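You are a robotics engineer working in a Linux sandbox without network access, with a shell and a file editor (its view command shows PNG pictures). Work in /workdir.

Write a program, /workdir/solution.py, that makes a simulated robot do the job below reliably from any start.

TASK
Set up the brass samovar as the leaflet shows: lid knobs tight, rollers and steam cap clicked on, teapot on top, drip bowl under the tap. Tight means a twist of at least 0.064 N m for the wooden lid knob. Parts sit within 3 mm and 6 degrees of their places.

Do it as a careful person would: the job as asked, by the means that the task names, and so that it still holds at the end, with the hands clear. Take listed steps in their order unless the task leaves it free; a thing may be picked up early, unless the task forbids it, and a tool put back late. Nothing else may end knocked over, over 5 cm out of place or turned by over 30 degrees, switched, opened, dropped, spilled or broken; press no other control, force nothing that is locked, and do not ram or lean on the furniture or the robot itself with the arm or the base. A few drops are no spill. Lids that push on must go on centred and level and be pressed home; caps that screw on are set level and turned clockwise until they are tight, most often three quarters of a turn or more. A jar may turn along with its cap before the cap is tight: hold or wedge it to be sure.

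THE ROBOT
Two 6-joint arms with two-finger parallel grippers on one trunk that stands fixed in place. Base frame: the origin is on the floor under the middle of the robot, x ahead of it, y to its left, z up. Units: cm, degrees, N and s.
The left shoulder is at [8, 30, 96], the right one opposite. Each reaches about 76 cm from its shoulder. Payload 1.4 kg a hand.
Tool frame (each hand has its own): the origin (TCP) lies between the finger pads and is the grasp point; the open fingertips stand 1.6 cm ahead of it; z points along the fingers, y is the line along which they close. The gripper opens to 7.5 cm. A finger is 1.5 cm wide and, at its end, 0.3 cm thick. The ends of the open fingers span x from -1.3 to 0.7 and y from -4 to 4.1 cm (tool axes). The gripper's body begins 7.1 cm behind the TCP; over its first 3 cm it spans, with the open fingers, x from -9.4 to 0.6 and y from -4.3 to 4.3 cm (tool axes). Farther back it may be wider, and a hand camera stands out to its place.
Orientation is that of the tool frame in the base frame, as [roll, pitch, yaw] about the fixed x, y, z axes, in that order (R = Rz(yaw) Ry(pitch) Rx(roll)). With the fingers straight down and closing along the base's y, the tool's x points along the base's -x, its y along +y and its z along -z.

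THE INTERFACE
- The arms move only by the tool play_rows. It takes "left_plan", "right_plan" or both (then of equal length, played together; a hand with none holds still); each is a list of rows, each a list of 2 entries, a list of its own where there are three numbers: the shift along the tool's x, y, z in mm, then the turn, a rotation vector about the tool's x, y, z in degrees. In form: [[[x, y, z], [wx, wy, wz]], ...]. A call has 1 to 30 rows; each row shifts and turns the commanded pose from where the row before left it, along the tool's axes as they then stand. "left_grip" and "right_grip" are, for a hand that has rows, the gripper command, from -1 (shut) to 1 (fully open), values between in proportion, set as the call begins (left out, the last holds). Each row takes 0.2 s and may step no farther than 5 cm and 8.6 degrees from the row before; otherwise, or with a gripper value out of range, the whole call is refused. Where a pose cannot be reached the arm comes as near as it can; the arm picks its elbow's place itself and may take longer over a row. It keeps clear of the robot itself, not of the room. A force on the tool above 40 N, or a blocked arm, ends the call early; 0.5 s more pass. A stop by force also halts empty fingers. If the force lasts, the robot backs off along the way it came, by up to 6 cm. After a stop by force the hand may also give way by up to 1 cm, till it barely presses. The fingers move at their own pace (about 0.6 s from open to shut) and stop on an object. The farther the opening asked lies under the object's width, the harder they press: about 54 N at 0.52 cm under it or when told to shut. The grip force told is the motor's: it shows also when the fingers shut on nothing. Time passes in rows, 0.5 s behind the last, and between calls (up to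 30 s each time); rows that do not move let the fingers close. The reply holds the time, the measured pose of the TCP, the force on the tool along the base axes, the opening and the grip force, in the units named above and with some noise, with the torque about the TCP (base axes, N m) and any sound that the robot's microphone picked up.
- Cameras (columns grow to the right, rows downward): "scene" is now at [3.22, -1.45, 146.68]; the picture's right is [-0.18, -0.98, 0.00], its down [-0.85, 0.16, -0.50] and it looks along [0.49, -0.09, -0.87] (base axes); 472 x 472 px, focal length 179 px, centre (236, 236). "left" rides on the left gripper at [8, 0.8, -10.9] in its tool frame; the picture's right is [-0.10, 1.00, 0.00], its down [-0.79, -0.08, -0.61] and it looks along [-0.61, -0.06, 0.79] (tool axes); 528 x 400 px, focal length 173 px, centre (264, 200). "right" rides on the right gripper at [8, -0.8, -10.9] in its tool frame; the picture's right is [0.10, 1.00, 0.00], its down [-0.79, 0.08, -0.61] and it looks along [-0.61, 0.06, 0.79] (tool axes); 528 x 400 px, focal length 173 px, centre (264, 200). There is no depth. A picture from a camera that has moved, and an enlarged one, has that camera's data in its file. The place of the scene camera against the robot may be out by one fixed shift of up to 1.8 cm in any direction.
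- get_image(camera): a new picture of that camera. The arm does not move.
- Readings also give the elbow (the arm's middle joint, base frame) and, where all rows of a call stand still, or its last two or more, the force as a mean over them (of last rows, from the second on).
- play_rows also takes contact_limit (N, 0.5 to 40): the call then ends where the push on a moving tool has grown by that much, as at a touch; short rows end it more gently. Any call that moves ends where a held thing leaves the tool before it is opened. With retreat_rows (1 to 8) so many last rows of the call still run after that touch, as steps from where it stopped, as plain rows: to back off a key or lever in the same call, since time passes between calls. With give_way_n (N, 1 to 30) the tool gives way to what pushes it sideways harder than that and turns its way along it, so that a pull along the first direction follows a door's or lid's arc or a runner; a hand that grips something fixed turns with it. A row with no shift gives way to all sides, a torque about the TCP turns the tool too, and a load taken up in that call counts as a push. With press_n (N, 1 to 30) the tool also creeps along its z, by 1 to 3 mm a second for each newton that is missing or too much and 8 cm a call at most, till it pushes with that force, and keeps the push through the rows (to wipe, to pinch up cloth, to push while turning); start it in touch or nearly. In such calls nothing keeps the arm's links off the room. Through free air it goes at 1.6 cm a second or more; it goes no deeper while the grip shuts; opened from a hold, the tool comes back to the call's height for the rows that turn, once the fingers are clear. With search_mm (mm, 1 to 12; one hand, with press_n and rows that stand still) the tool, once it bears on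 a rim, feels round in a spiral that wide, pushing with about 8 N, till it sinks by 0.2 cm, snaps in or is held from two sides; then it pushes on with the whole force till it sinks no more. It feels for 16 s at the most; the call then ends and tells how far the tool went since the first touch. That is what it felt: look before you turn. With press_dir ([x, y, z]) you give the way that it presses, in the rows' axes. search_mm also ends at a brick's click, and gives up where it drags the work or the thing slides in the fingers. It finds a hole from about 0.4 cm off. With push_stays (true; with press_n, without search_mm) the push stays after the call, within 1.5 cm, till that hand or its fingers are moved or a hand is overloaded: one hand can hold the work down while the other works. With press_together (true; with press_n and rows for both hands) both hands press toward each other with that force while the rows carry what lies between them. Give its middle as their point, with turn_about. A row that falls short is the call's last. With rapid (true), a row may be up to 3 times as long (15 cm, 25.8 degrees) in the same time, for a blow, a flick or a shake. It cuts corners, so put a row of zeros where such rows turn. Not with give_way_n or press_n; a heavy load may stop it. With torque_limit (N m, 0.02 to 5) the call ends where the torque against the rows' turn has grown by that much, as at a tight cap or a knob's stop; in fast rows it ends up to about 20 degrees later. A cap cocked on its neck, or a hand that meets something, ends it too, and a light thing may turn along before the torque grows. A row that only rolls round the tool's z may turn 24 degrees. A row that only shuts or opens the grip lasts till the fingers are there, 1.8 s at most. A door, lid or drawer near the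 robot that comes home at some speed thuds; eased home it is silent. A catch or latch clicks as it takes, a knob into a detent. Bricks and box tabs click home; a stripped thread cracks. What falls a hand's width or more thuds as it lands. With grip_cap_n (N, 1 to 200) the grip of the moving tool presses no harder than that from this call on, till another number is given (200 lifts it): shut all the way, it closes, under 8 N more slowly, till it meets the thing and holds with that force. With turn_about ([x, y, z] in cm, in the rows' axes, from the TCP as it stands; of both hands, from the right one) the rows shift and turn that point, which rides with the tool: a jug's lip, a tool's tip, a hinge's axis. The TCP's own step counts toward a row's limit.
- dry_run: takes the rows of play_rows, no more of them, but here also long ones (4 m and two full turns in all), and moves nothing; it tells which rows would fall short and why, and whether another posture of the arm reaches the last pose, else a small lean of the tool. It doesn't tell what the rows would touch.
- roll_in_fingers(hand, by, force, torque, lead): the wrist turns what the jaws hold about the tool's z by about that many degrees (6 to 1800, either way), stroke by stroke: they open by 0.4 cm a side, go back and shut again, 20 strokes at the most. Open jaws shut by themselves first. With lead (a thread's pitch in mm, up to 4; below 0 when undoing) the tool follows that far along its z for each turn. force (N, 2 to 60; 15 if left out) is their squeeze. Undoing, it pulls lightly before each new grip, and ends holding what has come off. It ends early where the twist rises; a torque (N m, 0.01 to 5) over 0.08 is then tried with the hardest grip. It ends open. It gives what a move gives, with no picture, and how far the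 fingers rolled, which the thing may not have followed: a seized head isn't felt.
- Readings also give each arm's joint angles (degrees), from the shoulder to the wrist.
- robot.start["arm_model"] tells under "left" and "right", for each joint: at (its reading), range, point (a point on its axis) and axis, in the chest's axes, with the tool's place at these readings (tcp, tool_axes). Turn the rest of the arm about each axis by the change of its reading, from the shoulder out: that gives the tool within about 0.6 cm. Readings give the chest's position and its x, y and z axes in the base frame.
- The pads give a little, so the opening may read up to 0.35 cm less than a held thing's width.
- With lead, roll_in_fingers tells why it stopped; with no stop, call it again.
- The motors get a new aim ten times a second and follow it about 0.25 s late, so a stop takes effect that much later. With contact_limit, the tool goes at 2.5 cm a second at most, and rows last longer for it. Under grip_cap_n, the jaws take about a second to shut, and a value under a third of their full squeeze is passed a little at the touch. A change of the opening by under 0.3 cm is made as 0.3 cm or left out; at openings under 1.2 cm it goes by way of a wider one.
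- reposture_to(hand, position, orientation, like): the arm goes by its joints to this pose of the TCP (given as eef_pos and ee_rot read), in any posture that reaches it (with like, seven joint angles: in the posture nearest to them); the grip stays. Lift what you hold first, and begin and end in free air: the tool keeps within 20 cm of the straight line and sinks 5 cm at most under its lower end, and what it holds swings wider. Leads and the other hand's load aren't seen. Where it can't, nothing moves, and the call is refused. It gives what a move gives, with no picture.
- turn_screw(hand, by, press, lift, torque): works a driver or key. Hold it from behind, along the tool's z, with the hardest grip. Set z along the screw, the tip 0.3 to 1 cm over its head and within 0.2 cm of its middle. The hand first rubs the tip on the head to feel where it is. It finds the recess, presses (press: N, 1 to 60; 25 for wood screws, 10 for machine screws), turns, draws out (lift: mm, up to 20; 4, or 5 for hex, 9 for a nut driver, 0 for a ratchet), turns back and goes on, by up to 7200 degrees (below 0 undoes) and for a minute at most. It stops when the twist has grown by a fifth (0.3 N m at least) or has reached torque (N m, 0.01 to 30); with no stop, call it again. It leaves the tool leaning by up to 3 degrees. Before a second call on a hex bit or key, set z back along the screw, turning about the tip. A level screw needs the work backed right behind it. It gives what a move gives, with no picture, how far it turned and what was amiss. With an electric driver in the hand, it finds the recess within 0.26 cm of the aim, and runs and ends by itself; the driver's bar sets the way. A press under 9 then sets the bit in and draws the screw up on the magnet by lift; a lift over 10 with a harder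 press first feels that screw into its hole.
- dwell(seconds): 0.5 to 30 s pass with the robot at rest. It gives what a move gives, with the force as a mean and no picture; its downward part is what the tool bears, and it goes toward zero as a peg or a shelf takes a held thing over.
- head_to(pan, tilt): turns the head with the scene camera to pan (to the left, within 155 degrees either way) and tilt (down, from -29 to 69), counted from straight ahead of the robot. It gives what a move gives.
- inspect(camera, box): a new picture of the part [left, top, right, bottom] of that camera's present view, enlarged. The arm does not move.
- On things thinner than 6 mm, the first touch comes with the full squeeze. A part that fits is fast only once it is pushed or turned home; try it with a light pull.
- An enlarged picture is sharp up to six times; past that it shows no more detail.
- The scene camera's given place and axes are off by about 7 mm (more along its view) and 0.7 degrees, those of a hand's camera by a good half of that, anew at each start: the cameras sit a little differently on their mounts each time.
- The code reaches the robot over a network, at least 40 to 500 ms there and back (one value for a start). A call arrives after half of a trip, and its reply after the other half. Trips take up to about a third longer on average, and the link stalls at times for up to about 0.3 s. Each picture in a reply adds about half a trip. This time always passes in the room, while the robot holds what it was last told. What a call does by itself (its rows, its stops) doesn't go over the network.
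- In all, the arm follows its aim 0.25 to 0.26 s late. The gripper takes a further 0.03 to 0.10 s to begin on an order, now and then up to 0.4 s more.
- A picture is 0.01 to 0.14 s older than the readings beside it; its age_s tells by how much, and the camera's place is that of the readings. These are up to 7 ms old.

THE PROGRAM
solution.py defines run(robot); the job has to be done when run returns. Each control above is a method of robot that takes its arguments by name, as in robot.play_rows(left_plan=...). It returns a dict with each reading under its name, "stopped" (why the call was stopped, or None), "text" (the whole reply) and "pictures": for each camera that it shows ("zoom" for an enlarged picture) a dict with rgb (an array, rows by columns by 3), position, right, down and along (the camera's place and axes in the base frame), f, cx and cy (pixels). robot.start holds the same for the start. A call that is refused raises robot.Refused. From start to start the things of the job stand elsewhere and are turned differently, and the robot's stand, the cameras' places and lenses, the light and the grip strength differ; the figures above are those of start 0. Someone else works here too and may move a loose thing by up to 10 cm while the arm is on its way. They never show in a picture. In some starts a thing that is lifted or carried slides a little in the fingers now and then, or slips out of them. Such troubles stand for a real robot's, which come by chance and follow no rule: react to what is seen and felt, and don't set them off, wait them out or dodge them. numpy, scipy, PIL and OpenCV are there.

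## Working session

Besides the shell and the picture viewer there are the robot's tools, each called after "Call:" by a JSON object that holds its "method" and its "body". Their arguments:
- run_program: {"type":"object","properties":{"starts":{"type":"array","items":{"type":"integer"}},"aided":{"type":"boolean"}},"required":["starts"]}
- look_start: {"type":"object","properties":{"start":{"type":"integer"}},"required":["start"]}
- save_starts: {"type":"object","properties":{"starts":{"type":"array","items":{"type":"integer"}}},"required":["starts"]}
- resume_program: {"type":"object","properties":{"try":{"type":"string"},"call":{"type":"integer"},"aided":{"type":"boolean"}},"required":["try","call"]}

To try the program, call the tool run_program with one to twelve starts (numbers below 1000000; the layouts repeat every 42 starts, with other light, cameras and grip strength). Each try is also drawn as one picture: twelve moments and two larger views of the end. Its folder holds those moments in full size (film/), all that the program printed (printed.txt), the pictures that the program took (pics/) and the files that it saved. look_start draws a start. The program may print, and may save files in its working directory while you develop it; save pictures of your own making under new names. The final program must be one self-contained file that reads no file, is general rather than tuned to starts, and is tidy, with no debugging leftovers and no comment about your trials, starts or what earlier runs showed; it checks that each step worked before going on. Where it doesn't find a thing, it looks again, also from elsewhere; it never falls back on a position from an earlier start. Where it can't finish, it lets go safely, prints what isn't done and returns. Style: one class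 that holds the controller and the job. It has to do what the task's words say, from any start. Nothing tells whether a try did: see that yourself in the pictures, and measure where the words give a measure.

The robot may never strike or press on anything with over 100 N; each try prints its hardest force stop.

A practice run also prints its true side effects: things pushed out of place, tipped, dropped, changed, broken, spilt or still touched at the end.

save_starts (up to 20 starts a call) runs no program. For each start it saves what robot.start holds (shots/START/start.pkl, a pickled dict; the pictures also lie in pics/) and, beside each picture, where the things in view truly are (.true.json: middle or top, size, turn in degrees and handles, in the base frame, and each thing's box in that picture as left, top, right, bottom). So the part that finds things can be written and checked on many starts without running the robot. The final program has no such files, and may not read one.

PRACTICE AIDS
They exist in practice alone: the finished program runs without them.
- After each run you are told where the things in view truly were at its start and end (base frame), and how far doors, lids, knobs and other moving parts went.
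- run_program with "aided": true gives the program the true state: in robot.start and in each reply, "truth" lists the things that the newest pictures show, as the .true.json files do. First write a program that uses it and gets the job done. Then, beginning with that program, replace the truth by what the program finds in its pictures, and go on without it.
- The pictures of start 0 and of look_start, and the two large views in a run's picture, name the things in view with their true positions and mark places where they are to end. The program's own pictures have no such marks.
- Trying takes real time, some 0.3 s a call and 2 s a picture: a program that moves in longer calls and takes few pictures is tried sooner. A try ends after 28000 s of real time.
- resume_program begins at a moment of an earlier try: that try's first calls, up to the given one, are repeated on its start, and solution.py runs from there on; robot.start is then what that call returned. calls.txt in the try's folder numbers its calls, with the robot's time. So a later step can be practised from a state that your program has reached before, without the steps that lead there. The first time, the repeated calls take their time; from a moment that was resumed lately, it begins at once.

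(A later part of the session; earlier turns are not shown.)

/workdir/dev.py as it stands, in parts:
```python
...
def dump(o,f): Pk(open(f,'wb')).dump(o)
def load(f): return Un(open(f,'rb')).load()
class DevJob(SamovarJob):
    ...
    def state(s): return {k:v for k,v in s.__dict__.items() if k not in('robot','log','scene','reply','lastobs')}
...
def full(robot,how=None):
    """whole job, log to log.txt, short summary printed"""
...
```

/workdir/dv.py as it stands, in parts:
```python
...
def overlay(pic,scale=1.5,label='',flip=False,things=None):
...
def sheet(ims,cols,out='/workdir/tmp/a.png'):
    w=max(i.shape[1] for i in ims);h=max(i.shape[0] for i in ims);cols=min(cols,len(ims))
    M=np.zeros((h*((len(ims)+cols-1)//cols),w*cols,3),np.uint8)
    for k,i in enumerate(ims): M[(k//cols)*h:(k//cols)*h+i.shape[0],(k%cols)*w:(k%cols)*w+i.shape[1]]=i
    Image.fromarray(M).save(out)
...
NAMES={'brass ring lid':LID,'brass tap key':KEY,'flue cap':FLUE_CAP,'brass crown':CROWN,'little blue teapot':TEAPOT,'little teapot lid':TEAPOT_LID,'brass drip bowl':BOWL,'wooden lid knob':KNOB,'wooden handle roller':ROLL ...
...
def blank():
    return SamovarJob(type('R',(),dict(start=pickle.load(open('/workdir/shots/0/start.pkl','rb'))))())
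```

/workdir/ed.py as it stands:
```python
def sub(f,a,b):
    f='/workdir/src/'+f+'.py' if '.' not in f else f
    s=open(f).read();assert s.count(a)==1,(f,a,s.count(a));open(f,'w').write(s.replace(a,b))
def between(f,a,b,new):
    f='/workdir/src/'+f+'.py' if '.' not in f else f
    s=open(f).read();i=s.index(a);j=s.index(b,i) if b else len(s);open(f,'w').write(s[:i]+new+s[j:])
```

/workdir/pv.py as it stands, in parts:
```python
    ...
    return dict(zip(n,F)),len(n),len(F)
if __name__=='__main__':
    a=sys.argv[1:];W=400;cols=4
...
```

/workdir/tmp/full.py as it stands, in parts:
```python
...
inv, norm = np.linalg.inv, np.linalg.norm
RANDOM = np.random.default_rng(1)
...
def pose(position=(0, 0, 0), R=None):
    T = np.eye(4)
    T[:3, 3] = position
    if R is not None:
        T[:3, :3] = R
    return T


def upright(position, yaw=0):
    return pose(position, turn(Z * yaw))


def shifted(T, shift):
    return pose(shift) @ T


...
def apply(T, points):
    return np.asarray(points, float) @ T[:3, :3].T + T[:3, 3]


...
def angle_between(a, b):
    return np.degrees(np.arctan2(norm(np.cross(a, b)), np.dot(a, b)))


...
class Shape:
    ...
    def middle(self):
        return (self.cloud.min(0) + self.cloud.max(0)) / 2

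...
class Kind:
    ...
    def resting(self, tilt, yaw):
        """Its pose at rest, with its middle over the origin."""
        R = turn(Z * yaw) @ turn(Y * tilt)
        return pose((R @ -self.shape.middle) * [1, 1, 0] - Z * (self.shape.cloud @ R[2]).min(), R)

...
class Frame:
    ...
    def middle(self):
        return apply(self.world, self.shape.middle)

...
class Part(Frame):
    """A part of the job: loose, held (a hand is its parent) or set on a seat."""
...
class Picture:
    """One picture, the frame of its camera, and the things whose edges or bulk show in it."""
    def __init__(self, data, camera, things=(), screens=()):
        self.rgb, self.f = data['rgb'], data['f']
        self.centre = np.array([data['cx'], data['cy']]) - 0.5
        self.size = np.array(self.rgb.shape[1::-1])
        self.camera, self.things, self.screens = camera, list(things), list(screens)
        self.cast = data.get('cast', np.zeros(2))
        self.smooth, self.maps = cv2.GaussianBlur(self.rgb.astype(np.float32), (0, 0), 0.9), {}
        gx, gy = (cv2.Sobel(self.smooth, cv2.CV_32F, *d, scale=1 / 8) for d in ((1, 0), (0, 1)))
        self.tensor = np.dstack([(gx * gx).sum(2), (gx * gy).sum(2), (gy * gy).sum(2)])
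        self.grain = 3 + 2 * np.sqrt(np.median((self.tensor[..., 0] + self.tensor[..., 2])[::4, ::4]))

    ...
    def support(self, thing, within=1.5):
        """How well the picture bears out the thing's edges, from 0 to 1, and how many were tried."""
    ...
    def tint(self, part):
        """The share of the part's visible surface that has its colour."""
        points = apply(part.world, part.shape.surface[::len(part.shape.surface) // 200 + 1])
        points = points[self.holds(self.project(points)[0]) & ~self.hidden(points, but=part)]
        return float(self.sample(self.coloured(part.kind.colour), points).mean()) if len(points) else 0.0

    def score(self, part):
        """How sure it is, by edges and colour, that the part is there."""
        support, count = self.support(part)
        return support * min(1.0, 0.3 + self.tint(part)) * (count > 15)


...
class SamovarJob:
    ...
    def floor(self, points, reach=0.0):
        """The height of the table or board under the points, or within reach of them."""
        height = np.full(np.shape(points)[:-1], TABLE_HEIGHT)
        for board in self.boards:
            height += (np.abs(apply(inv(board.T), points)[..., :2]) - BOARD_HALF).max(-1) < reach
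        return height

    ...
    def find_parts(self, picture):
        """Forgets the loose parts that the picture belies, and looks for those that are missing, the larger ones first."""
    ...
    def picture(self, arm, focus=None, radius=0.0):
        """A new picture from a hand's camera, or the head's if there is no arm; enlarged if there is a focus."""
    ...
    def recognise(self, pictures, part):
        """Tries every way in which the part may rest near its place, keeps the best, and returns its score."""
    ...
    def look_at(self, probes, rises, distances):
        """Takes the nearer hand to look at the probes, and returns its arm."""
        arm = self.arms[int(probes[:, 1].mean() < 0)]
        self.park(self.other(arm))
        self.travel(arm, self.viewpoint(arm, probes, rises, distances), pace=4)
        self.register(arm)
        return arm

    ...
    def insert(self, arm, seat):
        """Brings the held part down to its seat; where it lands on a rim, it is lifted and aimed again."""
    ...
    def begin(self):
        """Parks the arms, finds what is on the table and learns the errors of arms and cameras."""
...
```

```bash
cd /workdir
sed -n 30,80p dv.py; cat >> dev.py <<'E'
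def pack(q): return (dict(rgb=q.rgb,f=q.f,cx=q.centre[0]+.5,cy=q.centre[1]+.5,cast=q.cast),q.camera,q.things,q.screens)
def unpack(t): return Picture(*t)
def true_parts(J,T=None):
    """the true parts in the program's frame: kind, middle, yaw, tilt"""
    T=T or J.robot.truth;T=T['things'] if isinstance(T,dict) else T
    S=[t for t in T if 'charcoal' in t['name']][0];M=J.samovar.T@inv(upright(S['centre'],S['yaw']+90)@pose((3.4,0,-10.3)))
    return [(NAMES[t['name']],apply(M,t['centre']),t['yaw'],t['tilt']) for t in T if t['name'] in NAMES and isinstance(NAMES[t['name']],Kind)]
E
cat > solution.py <<'E'
import sys;sys.path.insert(0,'/workdir')
from dev import *
import resource
def collect(J):
    fp=J.find_parts
    def hook(p):
        J.robot.get_image(camera='scene');J.T0=J.robot.truth
        dump((J.state(),pack(p),J.T0),'survey.pk');fp(p)
    J.find_parts=hook;J.state=lambda:{k:v for k,v in DevJob.state(J).items() if k not in('find_parts','state')}
    J.begin();J.find_parts=fp
    TP=true_parts(J,J.T0);print([(p.kind.name,p.middle.round(1)) for p in J.parts])
    for i,(kind,m,yaw,tilt) in enumerate(sorted(TP,key=lambda t:t[1][1])):
        try:
            probes=m+RANDOM.normal(size=(20,3))*.5
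            arm=J.look_at(probes,(40,60),(19,25))
            P=[J.picture(e,m,kind.shape.reach+2) for e in(arm,None)]
            dump((J.state(),[pack(p) for p in P],(kind,m,yaw,tilt)),f'ex_{i:02d}.pk')
        except Failed as e: print('Trouble',kind.name,e)
    print('rss',resource.getrusage(0).ru_maxrss//1024)
def run(robot): full(robot,collect)
E
(for i in $(seq 1 200); do free -m | awk 'NR==2{print $3}'; sleep 5; done > tmp/mem.txt 2>&1 &) ; df -h /workdir | tail -1
```

```text
    for a in np.arange(np.ceil(ur[0]/step),ur[1]/step)*step:
        x=int(round((a-ur[0])*s));cv2.line(g,(x,0),(x,im.shape[0]),(0,255,255));cv2.putText(im,f'{a:g}',(x+1,im.shape[0]-3),0,.35,(0,255,0));cv2.putText(g,f'{a:g}',(x+1,im.shape[0]-3),0,.35,(0,255,0))
    for a in np.arange(np.ceil(vr[0]/step),vr[1]/step)*step:
        y=int(round((vr[1]-a)*s));cv2.line(g,(0,y),(im.shape[1],y),(0,255,255));cv2.putText(im,f'{a:g}',(1,y-1),0,.35,(0,255,0));cv2.putText(g,f'{a:g}',(1,y-1),0,.35,(0,255,0))
    im=cv2.addWeighted(im,.7,g,.3,0);cv2.putText(im,label,(30,14),0,.45,(255,255,0),1,cv2.LINE_AA)
    return im
def plot(series,w=300,h=260,label=''):
    im=np.full((h,w,3),255,np.uint8);A=np.vstack([np.c_[x,y] for x,y in series]);lo,hi=A.min(0),A.max(0);sp=np.maximum(hi-lo,1e-6)
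    for (x,y),c in zip(series,[(200,0,0),(0,0,200),(0,150,0),(0,0,0),(200,0,200),(0,160,160)]*3):
        P=((np.c_[x,y]-lo)/sp*[w-20,-(h-40)]+[10,h-10]).astype(np.int32);cv2.polylines(im,[P],False,c,1,cv2.LINE_AA)
        for p in P: cv2.circle(im,tuple(int(v) for v in p),2,c,-1)
    cv2.putText(im,f'{label} x{lo[0]:.2f}..{hi[0]:.2f}',(3,11),0,.38,(0,0,0));cv2.putText(im,f'y{lo[1]:.2f}..{hi[1]:.2f}',(3,24),0,.38,(0,0,0));return im
def loadrun(d):
    G={}
    for f in sorted(glob.glob(d+'/0*.pkl')):
        p=pickle.load(open(f,'rb'));G.setdefault(p['tag'],[]).append(p)
    return G
def mosaic(tiles):
    cx,cy=max(t['cx'] for t in tiles),max(t['cy'] for t in tiles)
    o=[(int(round(cx-t['cx'])),int(round(cy-t['cy']))) for t in tiles];h,w=tiles[0]['rgb'].shape[:2]
    im=np.zeros((max(b for a,b in o)+h,max(a for a,b in o)+w,3),np.uint8)
    for (a,b),t in zip(o,tiles): im[b:b+h,a:a+w]=t['rgb']
    return dict(tiles[0],rgb=im,cx=cx,cy=cy)
def rd(p,h):
    r=p['read'] if 'read' in p else p
    return pose(r[h+'_eef_pos'],Rotation.from_euler('xyz',r[h+'_ee_rot'],degrees=True).as_matrix())
def learn_pose(arm,T,sig):
    P=arm.hand_doubt();I=information(sig);C=inv(inv(P)+I);arm.hand.T=arm.hand.T@untwist(C@I@twist(inv(arm.hand.T)@T));arm.learn(C)
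import json
NAMES={'brass ring lid':LID,'brass tap key':KEY,'flue cap':FLUE_CAP,'brass crown':CROWN,'little blue teapot':TEAPOT,'little teapot lid':TEAPOT_LID,'brass drip bowl':BOWL,'wooden lid knob':KNOB,'wooden handle roller':ROLLER,'small steam cap':STEAM_CAP}
def truth(s):
    d={}
    for c in ('scene','left','right'):
        for t in json.load(open(f'/workdir/shots/{s}/pics/000_{c}.true.json'))['things']: d[(t['name'],tuple(t['centre']))]=t
    return list(d.values())
def blank():
    return SamovarJob(type('R',(),dict(start=pickle.load(open('/workdir/shots/0/start.pkl','rb'))))())
/dev/vda        252G  3.4G   78G   5% /
```

Call:
{"method": "run_program", "body": {"starts": [0,1,4,7,11,18,19,10], "aided": true}}

```text
start 0: the program ran to its end; ended at 116 s after 81 calls; force stops 0; side effects: none; picture: runs/038_start0/film.png
truly, at the start (base frame, cm): brass charcoal samovar middle [53.0, -8.0, 84.3], turned -90.0 degrees; brass ring lid middle [50.0, 13.3, 76.2], turned 20.0 degrees; brass tap key middle [62.8, 25.3, 77.0], turned -145.0 degrees; flue cap middle [53.9, -28.4, 76.2], turned 178.0 degrees; brass crown middle [42.7, -30.0, 78.0], turned 178.0 degrees; little blue teapot middle [46.1, -52.2, 77.5], turned -25.0 degrees; little teapot lid middle [37.2, -19.4, 75.9], turned -63.0 degrees; brass drip bowl middle [53.6, -36.2, 76.5], turned 178.0 degrees; wooden lid knob middle [54.7, 30.2, 76.2], turned 116.0 degrees; wooden handle roller middle [43.7, 24.7, 75.8], turned 90.0 degrees; wooden lid knob middle [35.8, 32.0, 75.2], turned -167.0 degrees; wooden handle roller middle [53.5, 24.7, 75.8], turned 90.0 degrees; small steam cap middle [50.0, -23.1, 75.7], turned 178.0 degrees; striped cutting board middle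 [48.5, 19.5, 75.3], turned 0.0 degrees; dark green enamel board middle [47.9, -34.8, 74.5], turned 178.0 degrees
truly, at the end (base frame, cm): brass charcoal samovar middle [53.0, -8.0, 84.3], turned -90.0 degrees; brass ring lid middle [50.0, 13.3, 76.2], turned 20.0 degrees; brass tap key middle [62.8, 25.3, 77.0], turned -145.0 degrees; flue cap middle [53.9, -28.4, 76.2], turned 178.0 degrees; brass crown middle [42.7, -30.0, 78.0], turned 178.0 degrees; little blue teapot middle [46.1, -52.2, 77.5], turned -25.0 degrees; little teapot lid middle [37.2, -19.4, 75.9], turned -63.0 degrees; brass drip bowl middle [53.6, -36.2, 76.5], turned 178.0 degrees; wooden lid knob middle [54.7, 30.2, 76.2], turned 116.0 degrees; wooden handle roller middle [43.7, 24.7, 75.8], turned 90.0 degrees; wooden lid knob middle [35.8, 32.0, 75.2], turned -167.0 degrees; wooden handle roller middle [53.5, 24.7, 75.8], turned 90.0 degrees; striped cutting board middle [48.5, 19.5, 75.3], turned 0.0 degrees; samovar leaflet middle [76.4, 20.0, 87.3], turned -90.0 degrees
truly, parts that move: noodle machine crank turns from 0 (shut) to 360 (open) degrees: 0 at the start, 0 to 0 on the way, 0 at the end
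calls 81 t 115 real 139 troubles 0 | rss 356

start 1: the program ran to its end; ended at 139 s after 81 calls; force stops 0; side effects: none; picture: runs/038_start1/film.png
truly, at the start (base frame, cm): brass charcoal samovar middle [51.8, -13.5, 84.3], turned -85.0 degrees; brass ring lid middle [49.2, 8.1, 76.2], turned 19.0 degrees; brass tap key middle [41.3, 30.1, 77.0], turned 11.0 degrees; flue cap middle [56.0, -30.3, 76.2], turned -52.0 degrees; brass crown middle [43.5, -38.9, 78.0], turned 180.0 degrees; little blue teapot middle [49.2, -53.7, 78.5], turned -7.0 degrees; little teapot lid middle [35.7, -15.2, 75.4], turned -11.0 degrees; brass drip bowl middle [57.1, -43.6, 76.5], turned -16.0 degrees; wooden lid knob middle [51.3, 31.6, 75.2], turned 145.0 degrees; wooden handle roller middle [43.0, 19.6, 75.8], turned 89.0 degrees; wooden lid knob middle [46.8, 26.8, 76.2], turned -56.0 degrees; wooden handle roller middle [52.8, 19.5, 75.8], turned 89.0 degrees; small steam cap middle [50.3, -28.7, 75.7], turned 180.0 degrees; striped cutting board middle [47.8, 14.3, 75.3], turned -1.0 degrees; dark green enamel board middle [48.5, -40.5, 74.5], turned 180.0 degrees
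truly, at the end (base frame, cm): brass charcoal samovar middle [51.8, -13.5, 84.3], turned -85.0 degrees; brass ring lid middle [49.2, 8.1, 76.2], turned 19.0 degrees; brass tap key middle [41.3, 30.1, 77.0], turned 11.0 degrees; flue cap middle [56.0, -30.3, 76.2], turned -52.0 degrees; brass crown middle [43.5, -38.9, 78.0], turned 180.0 degrees; little blue teapot middle [49.2, -53.7, 78.5], turned -7.0 degrees; little teapot lid middle [35.7, -15.2, 75.4], turned -11.0 degrees; brass drip bowl middle [57.1, -43.6, 76.5], turned -16.0 degrees; wooden lid knob middle [51.3, 31.6, 75.2], turned 145.0 degrees; wooden handle roller middle [43.0, 19.6, 75.8], turned 89.0 degrees; wooden lid knob middle [46.8, 26.8, 76.2], turned -56.0 degrees; wooden handle roller middle [52.8, 19.5, 75.8], turned 89.0 degrees; striped cutting board middle [47.8, 14.3, 75.3], turned -1.0 degrees; samovar leaflet middle [72.4, 22.6, 87.3], turned -96.0 degrees; noodle machine crank middle [77.4, 59.4, 92.7], turned to 0.0 degrees (shut 0.0, open 360.0); noodle tray middle [76.0, 65.0, 85.2], turned 0.0 degrees
truly, parts that move: noodle machine crank turns from 0 (shut) to 360 (open) degrees: 0 at the start, 0 to 0 on the way, 0 at the end
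calls 81 t 137 real 158 troubles 0 | rss 343

start 4: the program ran to its end; ended at 128 s after 86 calls; force stops 0; side effects: none; picture: runs/038_start4/film.png
truly, at the start (base frame, cm): brass charcoal samovar middle [41.2, -12.3, 84.3], turned -91.0 degrees; brass ring lid middle [40.0, 8.3, 76.2], turned 20.0 degrees; brass tap key middle [48.0, 33.7, 77.0], turned -170.0 degrees; flue cap middle [45.7, -28.1, 76.2], turned -137.0 degrees; brass crown middle [35.2, -39.7, 78.0], turned -79.0 degrees; little blue teapot middle [39.0, -58.2, 77.5], turned -1.0 degrees; little teapot lid middle [50.2, -46.2, 75.9], turned -179.0 degrees; brass drip bowl middle [47.2, -36.9, 76.5], turned -117.0 degrees; wooden lid knob middle [30.1, 33.2, 75.0], turned 58.0 degrees; wooden handle roller middle [33.7, 19.7, 75.8], turned 90.0 degrees; wooden lid knob middle [50.2, 28.2, 75.0], turned 96.0 degrees; wooden handle roller middle [43.5, 19.7, 75.8], turned 90.0 degrees; small steam cap middle [40.3, -28.7, 75.7], turned 180.0 degrees; dark green enamel board middle [38.5, -40.5, 74.5], turned 180.0 degrees; striped cutting board middle [38.5, 14.5, 75.3], turned 0.0 degrees; samovar leaflet middle [69.2, 21.1, 87.3], turned -97.0 degrees
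truly, at the end (base frame, cm): brass charcoal samovar middle [41.2, -12.3, 84.3], turned -91.0 degrees; brass ring lid middle [40.0, 8.3, 76.2], turned 20.0 degrees; brass tap key middle [48.0, 33.7, 77.0], turned -170.0 degrees; flue cap middle [45.7, -28.1, 76.2], turned -137.0 degrees; brass crown middle [35.2, -39.7, 78.0], turned -79.0 degrees; little blue teapot middle [39.0, -58.2, 77.5], turned -1.0 degrees; little teapot lid middle [50.2, -46.2, 75.9], turned -179.0 degrees; brass drip bowl middle [47.2, -36.9, 76.5], turned -117.0 degrees; wooden lid knob middle [30.1, 33.2, 75.0], turned 58.0 degrees; wooden handle roller middle [33.7, 19.7, 75.8], turned 90.0 degrees; wooden lid knob middle [50.2, 28.2, 75.0], turned 96.0 degrees; wooden handle roller middle [43.5, 19.7, 75.8], turned 90.0 degrees; small steam cap middle [40.3, -28.7, 75.7], turned 180.0 degrees; striped cutting board middle [38.5, 14.5, 75.3], turned 0.0 degrees; samovar leaflet middle [69.2, 21.1, 87.3], turned -97.0 degrees; noodle machine crank middle [67.4, 59.4, 92.7], turned to 0.0 degrees (shut 0.0, open 360.0)
truly, parts that move: noodle machine crank turns from 0 (shut) to 360 (open) degrees: 0 at the start, 0 to 0 on the way, 0 at the end
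calls 86 t 126 real 153 troubles 0 | rss 383

start 7: the program ran to its end; ended at 107 s after 83 calls; force stops 0; side effects: none; picture: runs/038_start7/film.png
truly, at the start (base frame, cm): brass charcoal samovar middle [38.3, -13.5, 84.3], turned -86.0 degrees; brass ring lid middle [35.0, 7.5, 76.2], turned 18.0 degrees; brass tap key middle [41.9, 30.6, 74.7], turned 173.0 degrees; flue cap middle [40.0, -30.2, 76.2], turned -81.0 degrees; brass crown middle [30.3, -41.3, 78.0], turned 114.0 degrees; little blue teapot middle [36.2, -58.9, 77.5], turned -57.0 degrees; little teapot lid middle [20.6, -18.5, 75.4], turned -169.0 degrees; brass drip bowl middle [39.2, -41.7, 76.5], turned -177.0 degrees; wooden lid knob middle [42.1, 34.7, 75.2], turned -73.0 degrees; wooden handle roller middle [29.0, 19.1, 75.8], turned 88.0 degrees; wooden lid knob middle [33.2, 32.3, 75.2], turned -53.0 degrees; wooden handle roller middle [38.8, 18.8, 75.8], turned 88.0 degrees; small steam cap middle [33.0, -32.6, 75.7], turned 91.0 degrees; dark green enamel board middle [33.4, -40.8, 74.5], turned -177.0 degrees; striped cutting board middle [33.7, 13.7, 75.3], turned -2.0 degrees; samovar leaflet middle [62.1, 23.4, 87.3], turned -76.0 degrees
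truly, at the end (base frame, cm): brass charcoal samovar middle [38.3, -13.5, 84.3], turned -86.0 degrees; brass ring lid middle [35.0, 7.5, 76.2], turned 18.0 degrees; brass tap key middle [41.9, 30.6, 74.7], turned 173.0 degrees; flue cap middle [40.0, -30.2, 76.2], turned -81.0 degrees; brass crown middle [30.3, -41.3, 78.0], turned 114.0 degrees; little blue teapot middle [36.2, -58.9, 77.5], turned -57.0 degrees; little teapot lid middle [20.6, -18.5, 75.4], turned -169.0 degrees; brass drip bowl middle [39.2, -41.7, 76.5], turned -177.0 degrees; wooden lid knob middle [42.1, 34.7, 75.2], turned -73.0 degrees; wooden handle roller middle [29.0, 19.1, 75.8], turned 88.0 degrees; wooden lid knob middle [33.2, 32.3, 75.2], turned -53.0 degrees; wooden handle roller middle [38.8, 18.8, 75.8], turned 88.0 degrees; small steam cap middle [33.0, -32.6, 75.7], turned 91.0 degrees; samovar leaflet middle [62.1, 23.4, 87.3], turned -76.0 degrees; striped cutting board middle [33.7, 13.7, 75.3], turned -2.0 degrees; noodle machine crank middle [62.4, 59.4, 92.7], turned to 0.0 degrees (shut 0.0, open 360.0)
truly, parts that move: noodle machine crank turns from 0 (shut) to 360 (open) degrees: 0 at the start, 0 to 0 on the way, 0 at the end
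calls 83 t 106 real 130 troubles 0 | rss 365

start 11: the program ran to its end; ended at 111 s after 81 calls; force stops 0; side effects: none; picture: runs/038_start11/film.png
truly, at the start (base frame, cm): brass charcoal samovar middle [59.3, -2.9, 84.3], turned -87.0 degrees; brass ring lid middle [55.0, 18.3, 76.2], turned 20.0 degrees; brass tap key middle [41.5, 39.9, 74.7], turned 96.0 degrees; flue cap middle [59.3, -23.9, 76.2], turned 180.0 degrees; brass crown middle [47.9, -33.3, 78.0], turned 70.0 degrees; little blue teapot middle [53.6, -48.0, 77.9], turned 3.0 degrees; little teapot lid middle [42.7, -6.2, 75.4], turned 48.0 degrees; brass drip bowl middle [59.3, -31.7, 76.5], turned 180.0 degrees; wooden lid knob middle [39.2, 42.4, 75.2], turned -141.0 degrees; wooden handle roller middle [48.7, 29.7, 75.8], turned 90.0 degrees; wooden lid knob middle [65.1, 34.3, 75.1], turned -90.0 degrees; wooden handle roller middle [58.5, 29.7, 75.8], turned 90.0 degrees; striped cutting board middle [53.5, 24.5, 75.3], turned 0.0 degrees; dark green enamel board middle [53.5, -30.5, 74.5], turned 180.0 degrees
truly, at the end (base frame, cm): brass charcoal samovar middle [59.3, -2.9, 84.3], turned -87.0 degrees; brass ring lid middle [55.0, 18.3, 76.2], turned 20.0 degrees; brass tap key middle [41.5, 39.9, 74.7], turned 96.0 degrees; flue cap middle [59.3, -23.9, 76.2], turned 180.0 degrees; brass crown middle [47.9, -33.3, 78.0], turned 70.0 degrees; little blue teapot middle [53.6, -48.0, 77.9], turned 3.0 degrees; little teapot lid middle [42.7, -6.2, 75.4], turned 48.0 degrees; brass drip bowl middle [59.3, -31.7, 76.5], turned 180.0 degrees; wooden lid knob middle [44.8, 47.6, 75.2], turned -149.0 degrees; wooden handle roller middle [48.7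, 29.7, 75.8], turned 90.0 degrees; wooden lid knob middle [65.1, 34.3, 75.1], turned -90.0 degrees; wooden handle roller middle [58.5, 29.7, 75.8], turned 90.0 degrees; striped cutting board middle [53.5, 24.5, 75.3], turned 0.0 degrees; samovar leaflet middle [78.5, 33.2, 87.3], turned -89.0 degrees
truly, parts that move: noodle machine crank turns from 0 (shut) to 360 (open) degrees: 0 at the start, 0 to 0 on the way, 0 at the end
calls 81 t 110 real 142 troubles 0 | rss 343

start 18: the program ran to its end; ended at 118 s after 82 calls; force stops 0; side effects: none; picture: runs/038_start18/film.png
truly, at the start (base frame, cm): brass charcoal samovar middle [49.9, -2.9, 84.3], turned -89.0 degrees; brass ring lid middle [45.0, 18.3, 76.2], turned 20.0 degrees; brass tap key middle [30.5, 38.2, 74.7], turned -132.0 degrees; flue cap middle [49.8, -23.1, 76.2], turned 178.0 degrees; brass crown middle [38.8, -27.7, 78.0], turned 178.0 degrees; little blue teapot middle [43.8, -47.8, 77.5], turned 152.0 degrees; little teapot lid middle [33.5, -12.0, 75.4], turned 106.0 degrees; brass drip bowl middle [49.4, -30.9, 76.5], turned 178.0 degrees; wooden lid knob middle [58.3, 34.7, 75.2], turned 92.0 degrees; wooden handle roller middle [38.7, 29.7, 75.8], turned 90.0 degrees; wooden lid knob middle [55.3, 34.8, 75.0], turned 78.0 degrees; wooden handle roller middle [48.5, 29.7, 75.8], turned 90.0 degrees; small steam cap middle [46.0, -17.8, 75.7], turned 178.0 degrees; striped cutting board middle [43.5, 24.5, 75.3], turned 0.0 degrees; dark green enamel board middle [43.7, -29.5, 74.5], turned 178.0 degrees
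truly, at the end (base frame, cm): brass charcoal samovar middle [49.9, -2.9, 84.3], turned -89.0 degrees; brass ring lid middle [45.0, 18.3, 76.2], turned 20.0 degrees; brass tap key middle [30.5, 38.2, 74.7], turned -132.0 degrees; flue cap middle [49.8, -23.1, 76.2], turned 178.0 degrees; brass crown middle [38.8, -27.7, 78.0], turned 178.0 degrees; little blue teapot middle [43.8, -47.8, 77.5], turned 152.0 degrees; little teapot lid middle [33.5, -12.0, 75.4], turned 106.0 degrees; brass drip bowl middle [49.4, -30.9, 76.5], turned 178.0 degrees; wooden handle roller middle [38.7, 29.7, 75.8], turned 90.0 degrees; wooden lid knob middle [55.3, 34.8, 75.0], turned 78.0 degrees; wooden handle roller middle [48.5, 29.7, 75.8], turned 90.0 degrees; striped cutting board middle [43.5, 24.5, 75.3], turned 0.0 degrees; samovar leaflet middle [75.5, 29.7, 87.3], turned -94.0 degrees
truly, parts that move: noodle machine crank turns from 0 (shut) to 360 (open) degrees: 0 at the start, 0 to 0 on the way, 0 at the end
calls 82 t 117 real 145 troubles 0 | rss 353

start 19: the program ran to its end; ended at 120 s after 87 calls; force stops 0; side effects: none; picture: runs/038_start19/film.png
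truly, at the start (base frame, cm): brass charcoal samovar middle [53.5, 1.1, 84.3], turned -91.0 degrees; brass ring lid middle [50.0, 23.3, 76.2], turned 20.0 degrees; brass tap key middle [35.3, 39.4, 77.0], turned -68.0 degrees; flue cap middle [54.3, -18.9, 76.2], turned 180.0 degrees; brass crown middle [43.5, -23.9, 78.0], turned 180.0 degrees; little blue teapot middle [46.4, -39.3, 78.5], turned -154.0 degrees; little teapot lid middle [37.1, -7.5, 75.4], turned -169.0 degrees; brass drip bowl middle [54.3, -26.7, 76.5], turned 180.0 degrees; wooden lid knob middle [60.5, 40.6, 75.0], turned -95.0 degrees; wooden handle roller middle [43.7, 34.7, 75.8], turned 90.0 degrees; wooden lid knob middle [48.4, 41.8, 76.2], turned 41.0 degrees; wooden handle roller middle [53.5, 34.7, 75.8], turned 90.0 degrees; small steam cap middle [50.3, -13.7, 75.7], turned 180.0 degrees; striped cutting board middle [48.5, 29.5, 75.3], turned 0.0 degrees; dark green enamel board middle [48.5, -25.5, 74.5], turned 180.0 degrees
truly, at the end (base frame, cm): brass charcoal samovar middle [53.5, 1.1, 84.3], turned -91.0 degrees; brass ring lid middle [50.0, 23.3, 76.2], turned 20.0 degrees; brass tap key middle [35.3, 39.4, 77.0], turned -68.0 degrees; flue cap middle [54.3, -18.9, 76.2], turned 180.0 degrees; brass crown middle [43.5, -23.9, 78.0], turned 180.0 degrees; little blue teapot middle [46.4, -39.3, 78.5], turned -154.0 degrees; little teapot lid middle [37.1, -7.5, 75.4], turned -169.0 degrees; brass drip bowl middle [54.3, -26.7, 76.5], turned 180.0 degrees; wooden lid knob middle [60.5, 40.6, 75.0], turned -95.0 degrees; wooden handle roller middle [43.7, 34.7, 75.8], turned 90.0 degrees; wooden lid knob middle [48.4, 41.8, 76.2], turned 41.0 degrees; wooden handle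 roller middle [53.5, 34.7, 75.8], turned 90.0 degrees; striped cutting board middle [48.5, 29.5, 75.3], turned 0.0 degrees; samovar leaflet middle [81.0, 29.3, 87.3], turned -95.0 degrees
truly, parts that move: noodle machine crank turns from 0 (shut) to 360 (open) degrees: 0 at the start, 0 to 0 on the way, 0 at the end
calls 87 t 119 real 147 troubles 0 | rss 383

start 10: the program ran to its end; ended at 122 s after 81 calls; force stops 0; side effects: none; picture: runs/038_start10/film.png
truly, at the start (base frame, cm): brass charcoal samovar middle [54.8, -8.5, 84.3], turned -92.0 degrees; brass ring lid middle [50.0, 13.3, 76.2], turned 20.0 degrees; brass tap key middle [55.9, 38.2, 77.0], turned 137.0 degrees; flue cap middle [56.3, -23.7, 76.2], turned 80.0 degrees; brass crown middle [43.5, -33.9, 78.0], turned 180.0 degrees; little blue teapot middle [45.3, -54.5, 77.5], turned 13.0 degrees; little teapot lid middle [37.7, -23.1, 76.2], turned 141.0 degrees; brass drip bowl middle [57.1, -40.8, 76.5], turned -72.0 degrees; wooden lid knob middle [35.9, 36.7, 75.2], turned 66.0 degrees; wooden handle roller middle [43.7, 24.7, 75.8], turned 90.0 degrees; wooden lid knob middle [43.0, 34.8, 75.2], turned 135.0 degrees; wooden handle roller middle [53.5, 24.7, 75.8], turned 90.0 degrees; small steam cap middle [48.1, -26.4, 75.7], turned -4.0 degrees; striped cutting board middle [48.5, 19.5, 75.3], turned 0.0 degrees; dark green enamel board middle [48.5, -35.5, 74.5], turned 180.0 degrees
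truly, at the end (base frame, cm): brass charcoal samovar middle [54.8, -8.5, 84.3], turned -92.0 degrees; brass ring lid middle [50.0, 13.3, 76.2], turned 20.0 degrees; brass tap key middle [55.9, 38.2, 77.0], turned 137.0 degrees; flue cap middle [56.3, -23.7, 76.2], turned 80.0 degrees; brass crown middle [43.5, -33.9, 78.0], turned 180.0 degrees; little blue teapot middle [45.3, -54.5, 77.5], turned 13.0 degrees; little teapot lid middle [37.7, -23.1, 76.2], turned 141.0 degrees; brass drip bowl middle [57.1, -40.8, 76.5], turned -72.0 degrees; wooden lid knob middle [35.9, 36.7, 75.2], turned 66.0 degrees; wooden handle roller middle [43.7, 24.7, 75.8], turned 90.0 degrees; wooden lid knob middle [43.0, 34.8, 75.2], turned 135.0 degrees; wooden handle roller middle [53.5, 24.7, 75.8], turned 90.0 degrees; striped cutting board middle [48.5, 19.5, 75.3], turned 0.0 degrees; samovar leaflet middle [81.2, 21.2, 87.3], turned -86.0 degrees; noodle machine crank middle [77.4, 64.4, 92.7], turned to 0.0 degrees (shut 0.0, open 360.0); noodle tray middle [76.0, 70.0, 85.2], turned 0.0 degrees
truly, parts that move: noodle machine crank turns from 0 (shut) to 360 (open) degrees: 0 at the start, 0 to 0 on the way, 0 at the end
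calls 81 t 121 real 144 troubles 0 | rss 353
```

```bash
cd /workdir; sort -n tmp/mem.txt | tail -1; grep -h Trouble runs/038_*/log.txt; cat > bs.py <<'E'
"""bs.py: survey benchmark on runs/038"""
from dev import *
from multiprocessing import Pool
def job(d):
    st,p,T=load(d+'/survey.pk');J=blank();J.__dict__.update(st);p=unpack(p);t0=time.time()
    J.find_parts(p);TP=true_parts(J,T);out=[];sc=[]
    for kind,m,yaw,tilt in TP:
        c=[q for q in J.parts if q.kind is kind and norm(q.middle-m)<1.2]
        if not c: out.append(f'MISS {kind.name} t{tilt}')
        else:
            t=angle_between(c[0].T[:3,2],Z);sc.append(f'{kind.name[-5:]}{p.cut(m,20,[c[0]]).score(c[0]):.2f}')
            if abs(t-tilt)>25 and kind is not ROLLER: out.append(f'TILT {kind.name} {t:.0f}/{tilt}')
    for q in J.parts:
        if not any(k is q.kind and norm(q.middle-m)<1.2 for k,m,_,_ in TP): out.append(f'FALSE {q.kind.name} {q.middle.round(0)} {p.cut(q.middle,20,[q]).score(q):.2f}')
    return f'{d[9:]} {time.time()-t0:.0f}s {out} '+(' '.join(sc) if '-v' in sys.argv else '')
if __name__=='__main__':
    with Pool(2) as P:
        for r in P.imap(job,sorted(glob.glob('runs/038_start*'))):print(r)
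E
cat > be.py <<'E'
"""be.py: close-look benchmark on runs/038: true score, and best score of wrong hypotheses"""
from dev import *
from multiprocessing import Pool
def job(f):
    st,P,(kind,m,yaw,tilt)=load(f);J=blank();J.__dict__.update(st);P=[unpack(p) for p in P]
    near=[q for q in J.parts if norm(q.middle-m)<1.5]
    for p in P: p.things=[t for t in p.things if t not in near]
    def test(kind,at):
        part=Part(kind,shifted(kind.resting(kind.rests[0],0),[*at[:2],J.floor(at)]))
        if near and near[0].kind is kind and at is m: part.T=near[0].T
        s=J.recognise(P[:1],part);return s,part
    s,part=test(kind,m);t=angle_between(part.T[:3,2],Z);v=P[0].cut(m,20,[part])
    wrong=max(test(k,m)[0] for k in {'wood':[KNOB,ROLLER],'brass':[STEAM_CAP,KEY,FLUE_CAP,BOWL],'china':[TEAPOT_LID,TEAPOT]}[kind.colour] if k is not kind) if '-w' in sys.argv else 0
    ims=overlay(P[0],.6,f'{f[14:]} {s:.2f}',things=[part])
    return kind.name,s,v.support(part)[0],v.tint(part),norm(part.middle-m),abs(t-tilt)*(kind is not ROLLER),wrong,f[14:-3],ims
if __name__=='__main__':
    with Pool(2) as P: R=P.map(job,sorted(glob.glob('runs/038_start*/ex_*.pk')))
    for k in dict.fromkeys(KINDS):
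        r=[x for x in R if x[0]==k.name];A=np.array([x[1:7] for x in r])
        print(f'{k.name:14s} score',np.sort(A[:,0])[[0,1,len(A)//2]],'sup',np.sort(A[:,1])[[0,1,len(A)//2]],'tint',np.sort(A[:,2])[[0,1,len(A)//2]],'err',np.sort(A[:,3])[-2:],'tilt',np.sort(A[:,4])[-2:].round(),'wrong',np.sort(A[:,5])[-2:])
    R.sort(key=lambda x:x[1]-.5*(x[5]>20 or x[4]>.8));sheet([x[-1] for x in R[:15]],5)
E
export OMP_NUM_THREADS=1; python3 bs.py -v; time python3 be.py -w
```

```text
2321
start0 10s ['TILT lid knob 179/0'] g lid0.73 p key0.54 e cap0.84 crown0.77 eapot0.74 t lid0.98  bowl0.73  knob0.55 oller0.53  knob0.55 oller0.39 m cap0.75
start1 11s ['MISS teapot t0', 'TILT lid knob 179/0', 'TILT steam cap 93/0', 'FALSE teapot [ 49. -53.  78.] 0.70'] g lid0.69 p key0.61 e cap0.77 crown0.75 t lid0.93  bowl0.65  knob0.65 oller0.51  knob0.39 oller0.42 m cap0.54
start10 10s [] g lid0.75 p key0.54 e cap0.72 crown0.75 eapot0.68 t lid0.94  bowl0.66  knob0.67 oller0.51  knob0.72 oller0.45 m cap0.65
start11 9s ['TILT steam cap 88/0'] g lid0.70 p key0.56 e cap0.78 crown0.74 eapot0.72 t lid0.94  bowl0.67  knob0.70 oller0.50  knob0.70 oller0.48 m cap0.57
start18 10s ['MISS steam cap t0'] g lid0.73 p key0.57 e cap0.82 crown0.79 eapot0.77 t lid0.94  bowl0.75  knob0.75 oller0.56  knob0.61 oller0.47
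start19 10s [] g lid0.65 p key0.64 e cap0.75 crown0.71 eapot0.71 t lid0.91  bowl0.70  knob0.67 oller0.46  knob0.49 oller0.46 m cap0.64
start4 10s ['MISS teapot t0'] g lid0.72 p key0.63 e cap0.81 crown0.76 t lid0.81  bowl0.69  knob0.44 oller0.54  knob0.71 oller0.47 m cap0.71
start7 9s [] g lid0.77 p key0.62 e cap0.83 crown0.70 eapot0.73 t lid0.75  bowl0.75  knob0.72 oller0.55  knob0.70 oller0.46 m cap0.67
ring lid       score [0.59 0.62 0.67] sup [0.6  0.62 0.68] tint [0.82 0.85 0.92] err [0.22 0.27] tilt [0. 0.] wrong [0.38 0.4 ]
teapot         score [0.73 0.73 0.75] sup [0.73 0.73 0.76] tint [0.8  0.82 0.85] err [0.39 0.48] tilt [1. 2.] wrong [0.27 0.28]
crown          score [0.66 0.68 0.72] sup [0.66 0.69 0.73] tint [0.73 0.75 0.79] err [0.18 0.24] tilt [0. 0.] wrong [0.35 0.37]
drip bowl      score [0.56 0.59 0.64] sup [0.61 0.63 0.67] tint [0.59 0.61 0.71] err [0.15 0.32] tilt [1. 1.] wrong [0.35 0.41]
teapot lid     score [0.78 0.83 0.86] sup [0.78 0.84 0.86] tint [0.82 0.84 0.87] err [0.34 0.53] tilt [0. 1.] wrong [0.1 0.1]
flue cap       score [0.51 0.57 0.61] sup [0.63 0.63 0.7 ] tint [0.51 0.54 0.59] err [0.22 0.33] tilt [0. 0.] wrong [0.25 0.25]
handle roller  score [0.29 0.38 0.47] sup [0.29 0.38 0.48] tint [0.57 0.66 0.82] err [0.31 0.32] tilt [0. 0.] wrong [0.2  0.22]
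tap key        score [0.43 0.44 0.5 ] sup [0.43 0.45 0.5 ] tint [0.78 0.8  0.84] err [0.44 0.6 ] tilt [ 8. 10.] wrong [0.44 0.46]
lid knob       score [0.08 0.38 0.53] sup [0.25 0.39 0.54] tint [0.   0.48 0.76] err [0.52 2.06] tilt [ 3. 98.] wrong [0.3  0.33]
steam cap      score [0.62 0.62 0.67] sup [0.61 0.62 0.67] tint [0.72 0.73 0.78] err [0.13 0.21] tilt [1. 1.] wrong [0.18 0.28]
real	1m12.393s
user	2m20.567s
sys	0m2.137s
```

View /workdir/tmp/a.png

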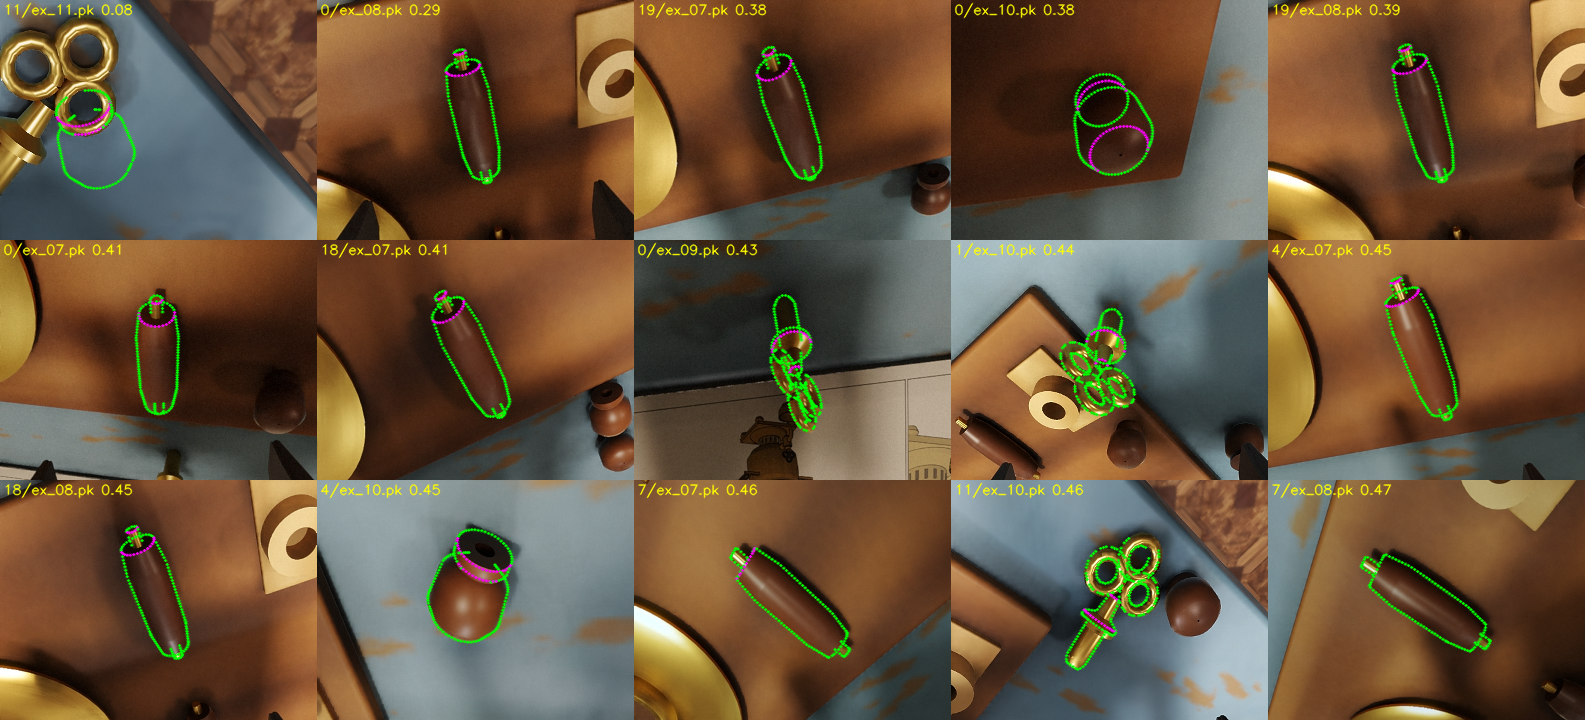

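```bash
cd /workdir; cp -r src tmp/src_ctx6; python3 - <<'E'
from ed import *
sub('d_fit',"""        gx, gy = (cv2.Sobel(self.smooth, cv2.CV_32F, *d, scale=1 / 8) for d in ((1, 0), (0, 1)))
""","""        # Edges are taken from the root of the brightness, so that those of dark things count too.
        lifted = cv2.GaussianBlur(24 * np.sqrt(self.rgb + np.float32(10)), (0, 0), float(os.environ.get('SG',0.9)))
        gx, gy = (cv2.Sobel(lifted, cv2.CV_32F, *d, scale=1 / 8) for d in ((1, 0), (0, 1)))
""")
sub('d_fit',"self.grain = 3 + 2 *","self.grain = float(os.environ.get('G0',3)) + float(os.environ.get('G1',2)) *")
E
export OMP_NUM_THREADS=1; python3 -c "import dv"; python3 be.py -w | tail -5; SG=1.2 G0=1.5 G1=2 python3 be.py -w | tail -5;  python3 bs.py; SG=1.2 G0=1.5 G1=2 python3 bs.py -v
```

```text
flue cap       score [0.56 0.61 0.63] sup [0.68 0.69 0.73] tint [0.5  0.53 0.58] err [0.22 0.35] tilt [0. 0.] wrong [0.26 0.27]
handle roller  score [0.38 0.45 0.57] sup [0.39 0.46 0.57] tint [0.54 0.67 0.82] err [0.31 0.33] tilt [0. 0.] wrong [0.22 0.22]
tap key        score [0.5  0.51 0.57] sup [0.5  0.51 0.57] tint [0.77 0.81 0.84] err [0.57 0.58] tilt [ 1. 10.] wrong [0.44 0.52]
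lid knob       score [0.12 0.46 0.62] sup [0.38 0.47 0.63] tint [0.   0.48 0.74] err [0.52 2.3 ] tilt [  3. 109.] wrong [0.38 0.4 ]
steam cap      score [0.75 0.77 0.78] sup [0.75 0.78 0.78] tint [0.72 0.73 0.78] err [0.16 0.21] tilt [1. 1.] wrong [0.29 0.36]
flue cap       score [0.59 0.61 0.65] sup [0.7  0.71 0.73] tint [0.51 0.54 0.58] err [0.21 0.34] tilt [0. 1.] wrong [0.25 0.27]
handle roller  score [0.41 0.48 0.57] sup [0.41 0.49 0.58] tint [0.57 0.65 0.81] err [0.34 0.38] tilt [0. 0.] wrong [0.23 0.24]
tap key        score [0.48 0.54 0.56] sup [0.5  0.54 0.58] tint [0.77 0.78 0.82] err [0.62 0.64] tilt [ 1. 10.] wrong [0.46 0.5 ]
lid knob       score [0.12 0.49 0.64] sup [0.38 0.52 0.65] tint [0.   0.48 0.76] err [0.52 2.3 ] tilt [  3. 110.] wrong [0.37 0.38]
steam cap      score [0.82 0.82 0.83] sup [0.81 0.82 0.83] tint [0.72 0.75 0.79] err [0.18 0.24] tilt [1. 1.] wrong [0.28 0.38]
start0 10s ['TILT lid knob 179/0'] 
start1 11s ['MISS teapot t0', 'TILT lid knob 179/0', 'FALSE teapot [ 49. -53.  78.] 0.71'] 
start10 10s [] 
start11 9s ['MISS lid knob t78', 'FALSE lid knob [ 82. -62.  75.] 0.71'] 
start18 11s [] 
start19 11s [] 
start4 12s ['MISS teapot t0', 'FALSE teapot [62.  9. 78.] 0.23'] 
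start7 11s [] 
start0 10s ['TILT lid knob 179/0'] g lid0.75 p key0.58 e cap0.85 crown0.80 eapot0.74 t lid0.97  bowl0.77  knob0.59 oller0.59  knob0.54 oller0.45 m cap0.81
start1 11s ['MISS teapot t0', 'TILT lid knob 179/0', 'FALSE teapot [ 49. -53.  78.] 0.72'] g lid0.74 p key0.48 e cap0.75 crown0.82 t lid0.93  bowl0.70  knob0.68 oller0.57  knob0.42 oller0.41 m cap0.87
start10 11s [] g lid0.77 p key0.56 e cap0.70 crown0.81 eapot0.68 t lid0.94  bowl0.69  knob0.68 oller0.52  knob0.75 oller0.62 m cap0.72
start11 10s [] g lid0.72 p key0.55 e cap0.79 crown0.78 eapot0.71 t lid0.93  bowl0.71  knob0.71 oller0.55  knob0.70 oller0.52 m cap0.72
start18 11s [] g lid0.77 p key0.59 e cap0.82 crown0.81 eapot0.78 t lid0.93  bowl0.80  knob0.78 oller0.57  knob0.64 oller0.71 m cap0.87
start19 11s [] g lid0.70 p key0.63 e cap0.77 crown0.77 eapot0.72 t lid0.90  bowl0.75  knob0.70 oller0.61  knob0.55 oller0.64 m cap0.81
start4 11s ['MISS teapot t0', 'FALSE teapot [62. 10. 78.] 0.21'] g lid0.76 p key0.67 e cap0.83 crown0.82 t lid0.80  bowl0.71  knob0.44 oller0.62  knob0.72 oller0.55 m cap0.81
start7 10s [] g lid0.81 p key0.65 e cap0.85 crown0.80 eapot0.74 t lid0.75  bowl0.81  knob0.77 oller0.62  knob0.73 oller0.55 m cap0.83
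```

```bash
cd /workdir; cat > tmp/t.py <<'E'
from dev import *
ims=[]
for s,m in((4,(39,-58,77)),(11,(82,-62,75)),(1,(49,-53,78)),(0,(55,28,76))):
    st,p,T=load(f'runs/038_start{s}/survey.pk');J=blank();J.__dict__.update(st);p=unpack(p);J.find_parts(p)
    print(s,J.table.T[:2,3],p.size,[(k.name,mm) for k,mm,_,_ in true_parts(J,T) if k is TEAPOT],[q.middle for q in J.parts if q.kind is TEAPOT])
    v=p.cut(np.array(m),14,J.parts+[J.table]+J.boards);ims.append(overlay(v,450/v.size.max()))
sheet(ims,4)
E
PYTHONPATH=. python3 tmp/t.py
```

```text
Traceback (most recent call last):
  File "/workdir/tmp/t.py", line 1, in <module>
    from dev import *
  File "/workdir/dev.py", line 3, in <module>
    from dv import *
  File "/workdir/dv.py", line 6, in <module>
    _load(['/workdir/tmp/full.py'])
    ~~~~~^^^^^^^^^^^^^^^^^^^^^^^^^^
  File "/workdir/dv.py", line 4, in _load
    for f in files: exec(compile(open(f).read(),f,'exec'),globals())
                    ~~~~^^^^^^^^^^^^^^^^^^^^^^^^^^^^^^^^^^^^^^^^^^^^
  File "/workdir/tmp/full.py", line 10, in <module>
    import cv2
ModuleNotFoundError: No module named 'cv2'
```

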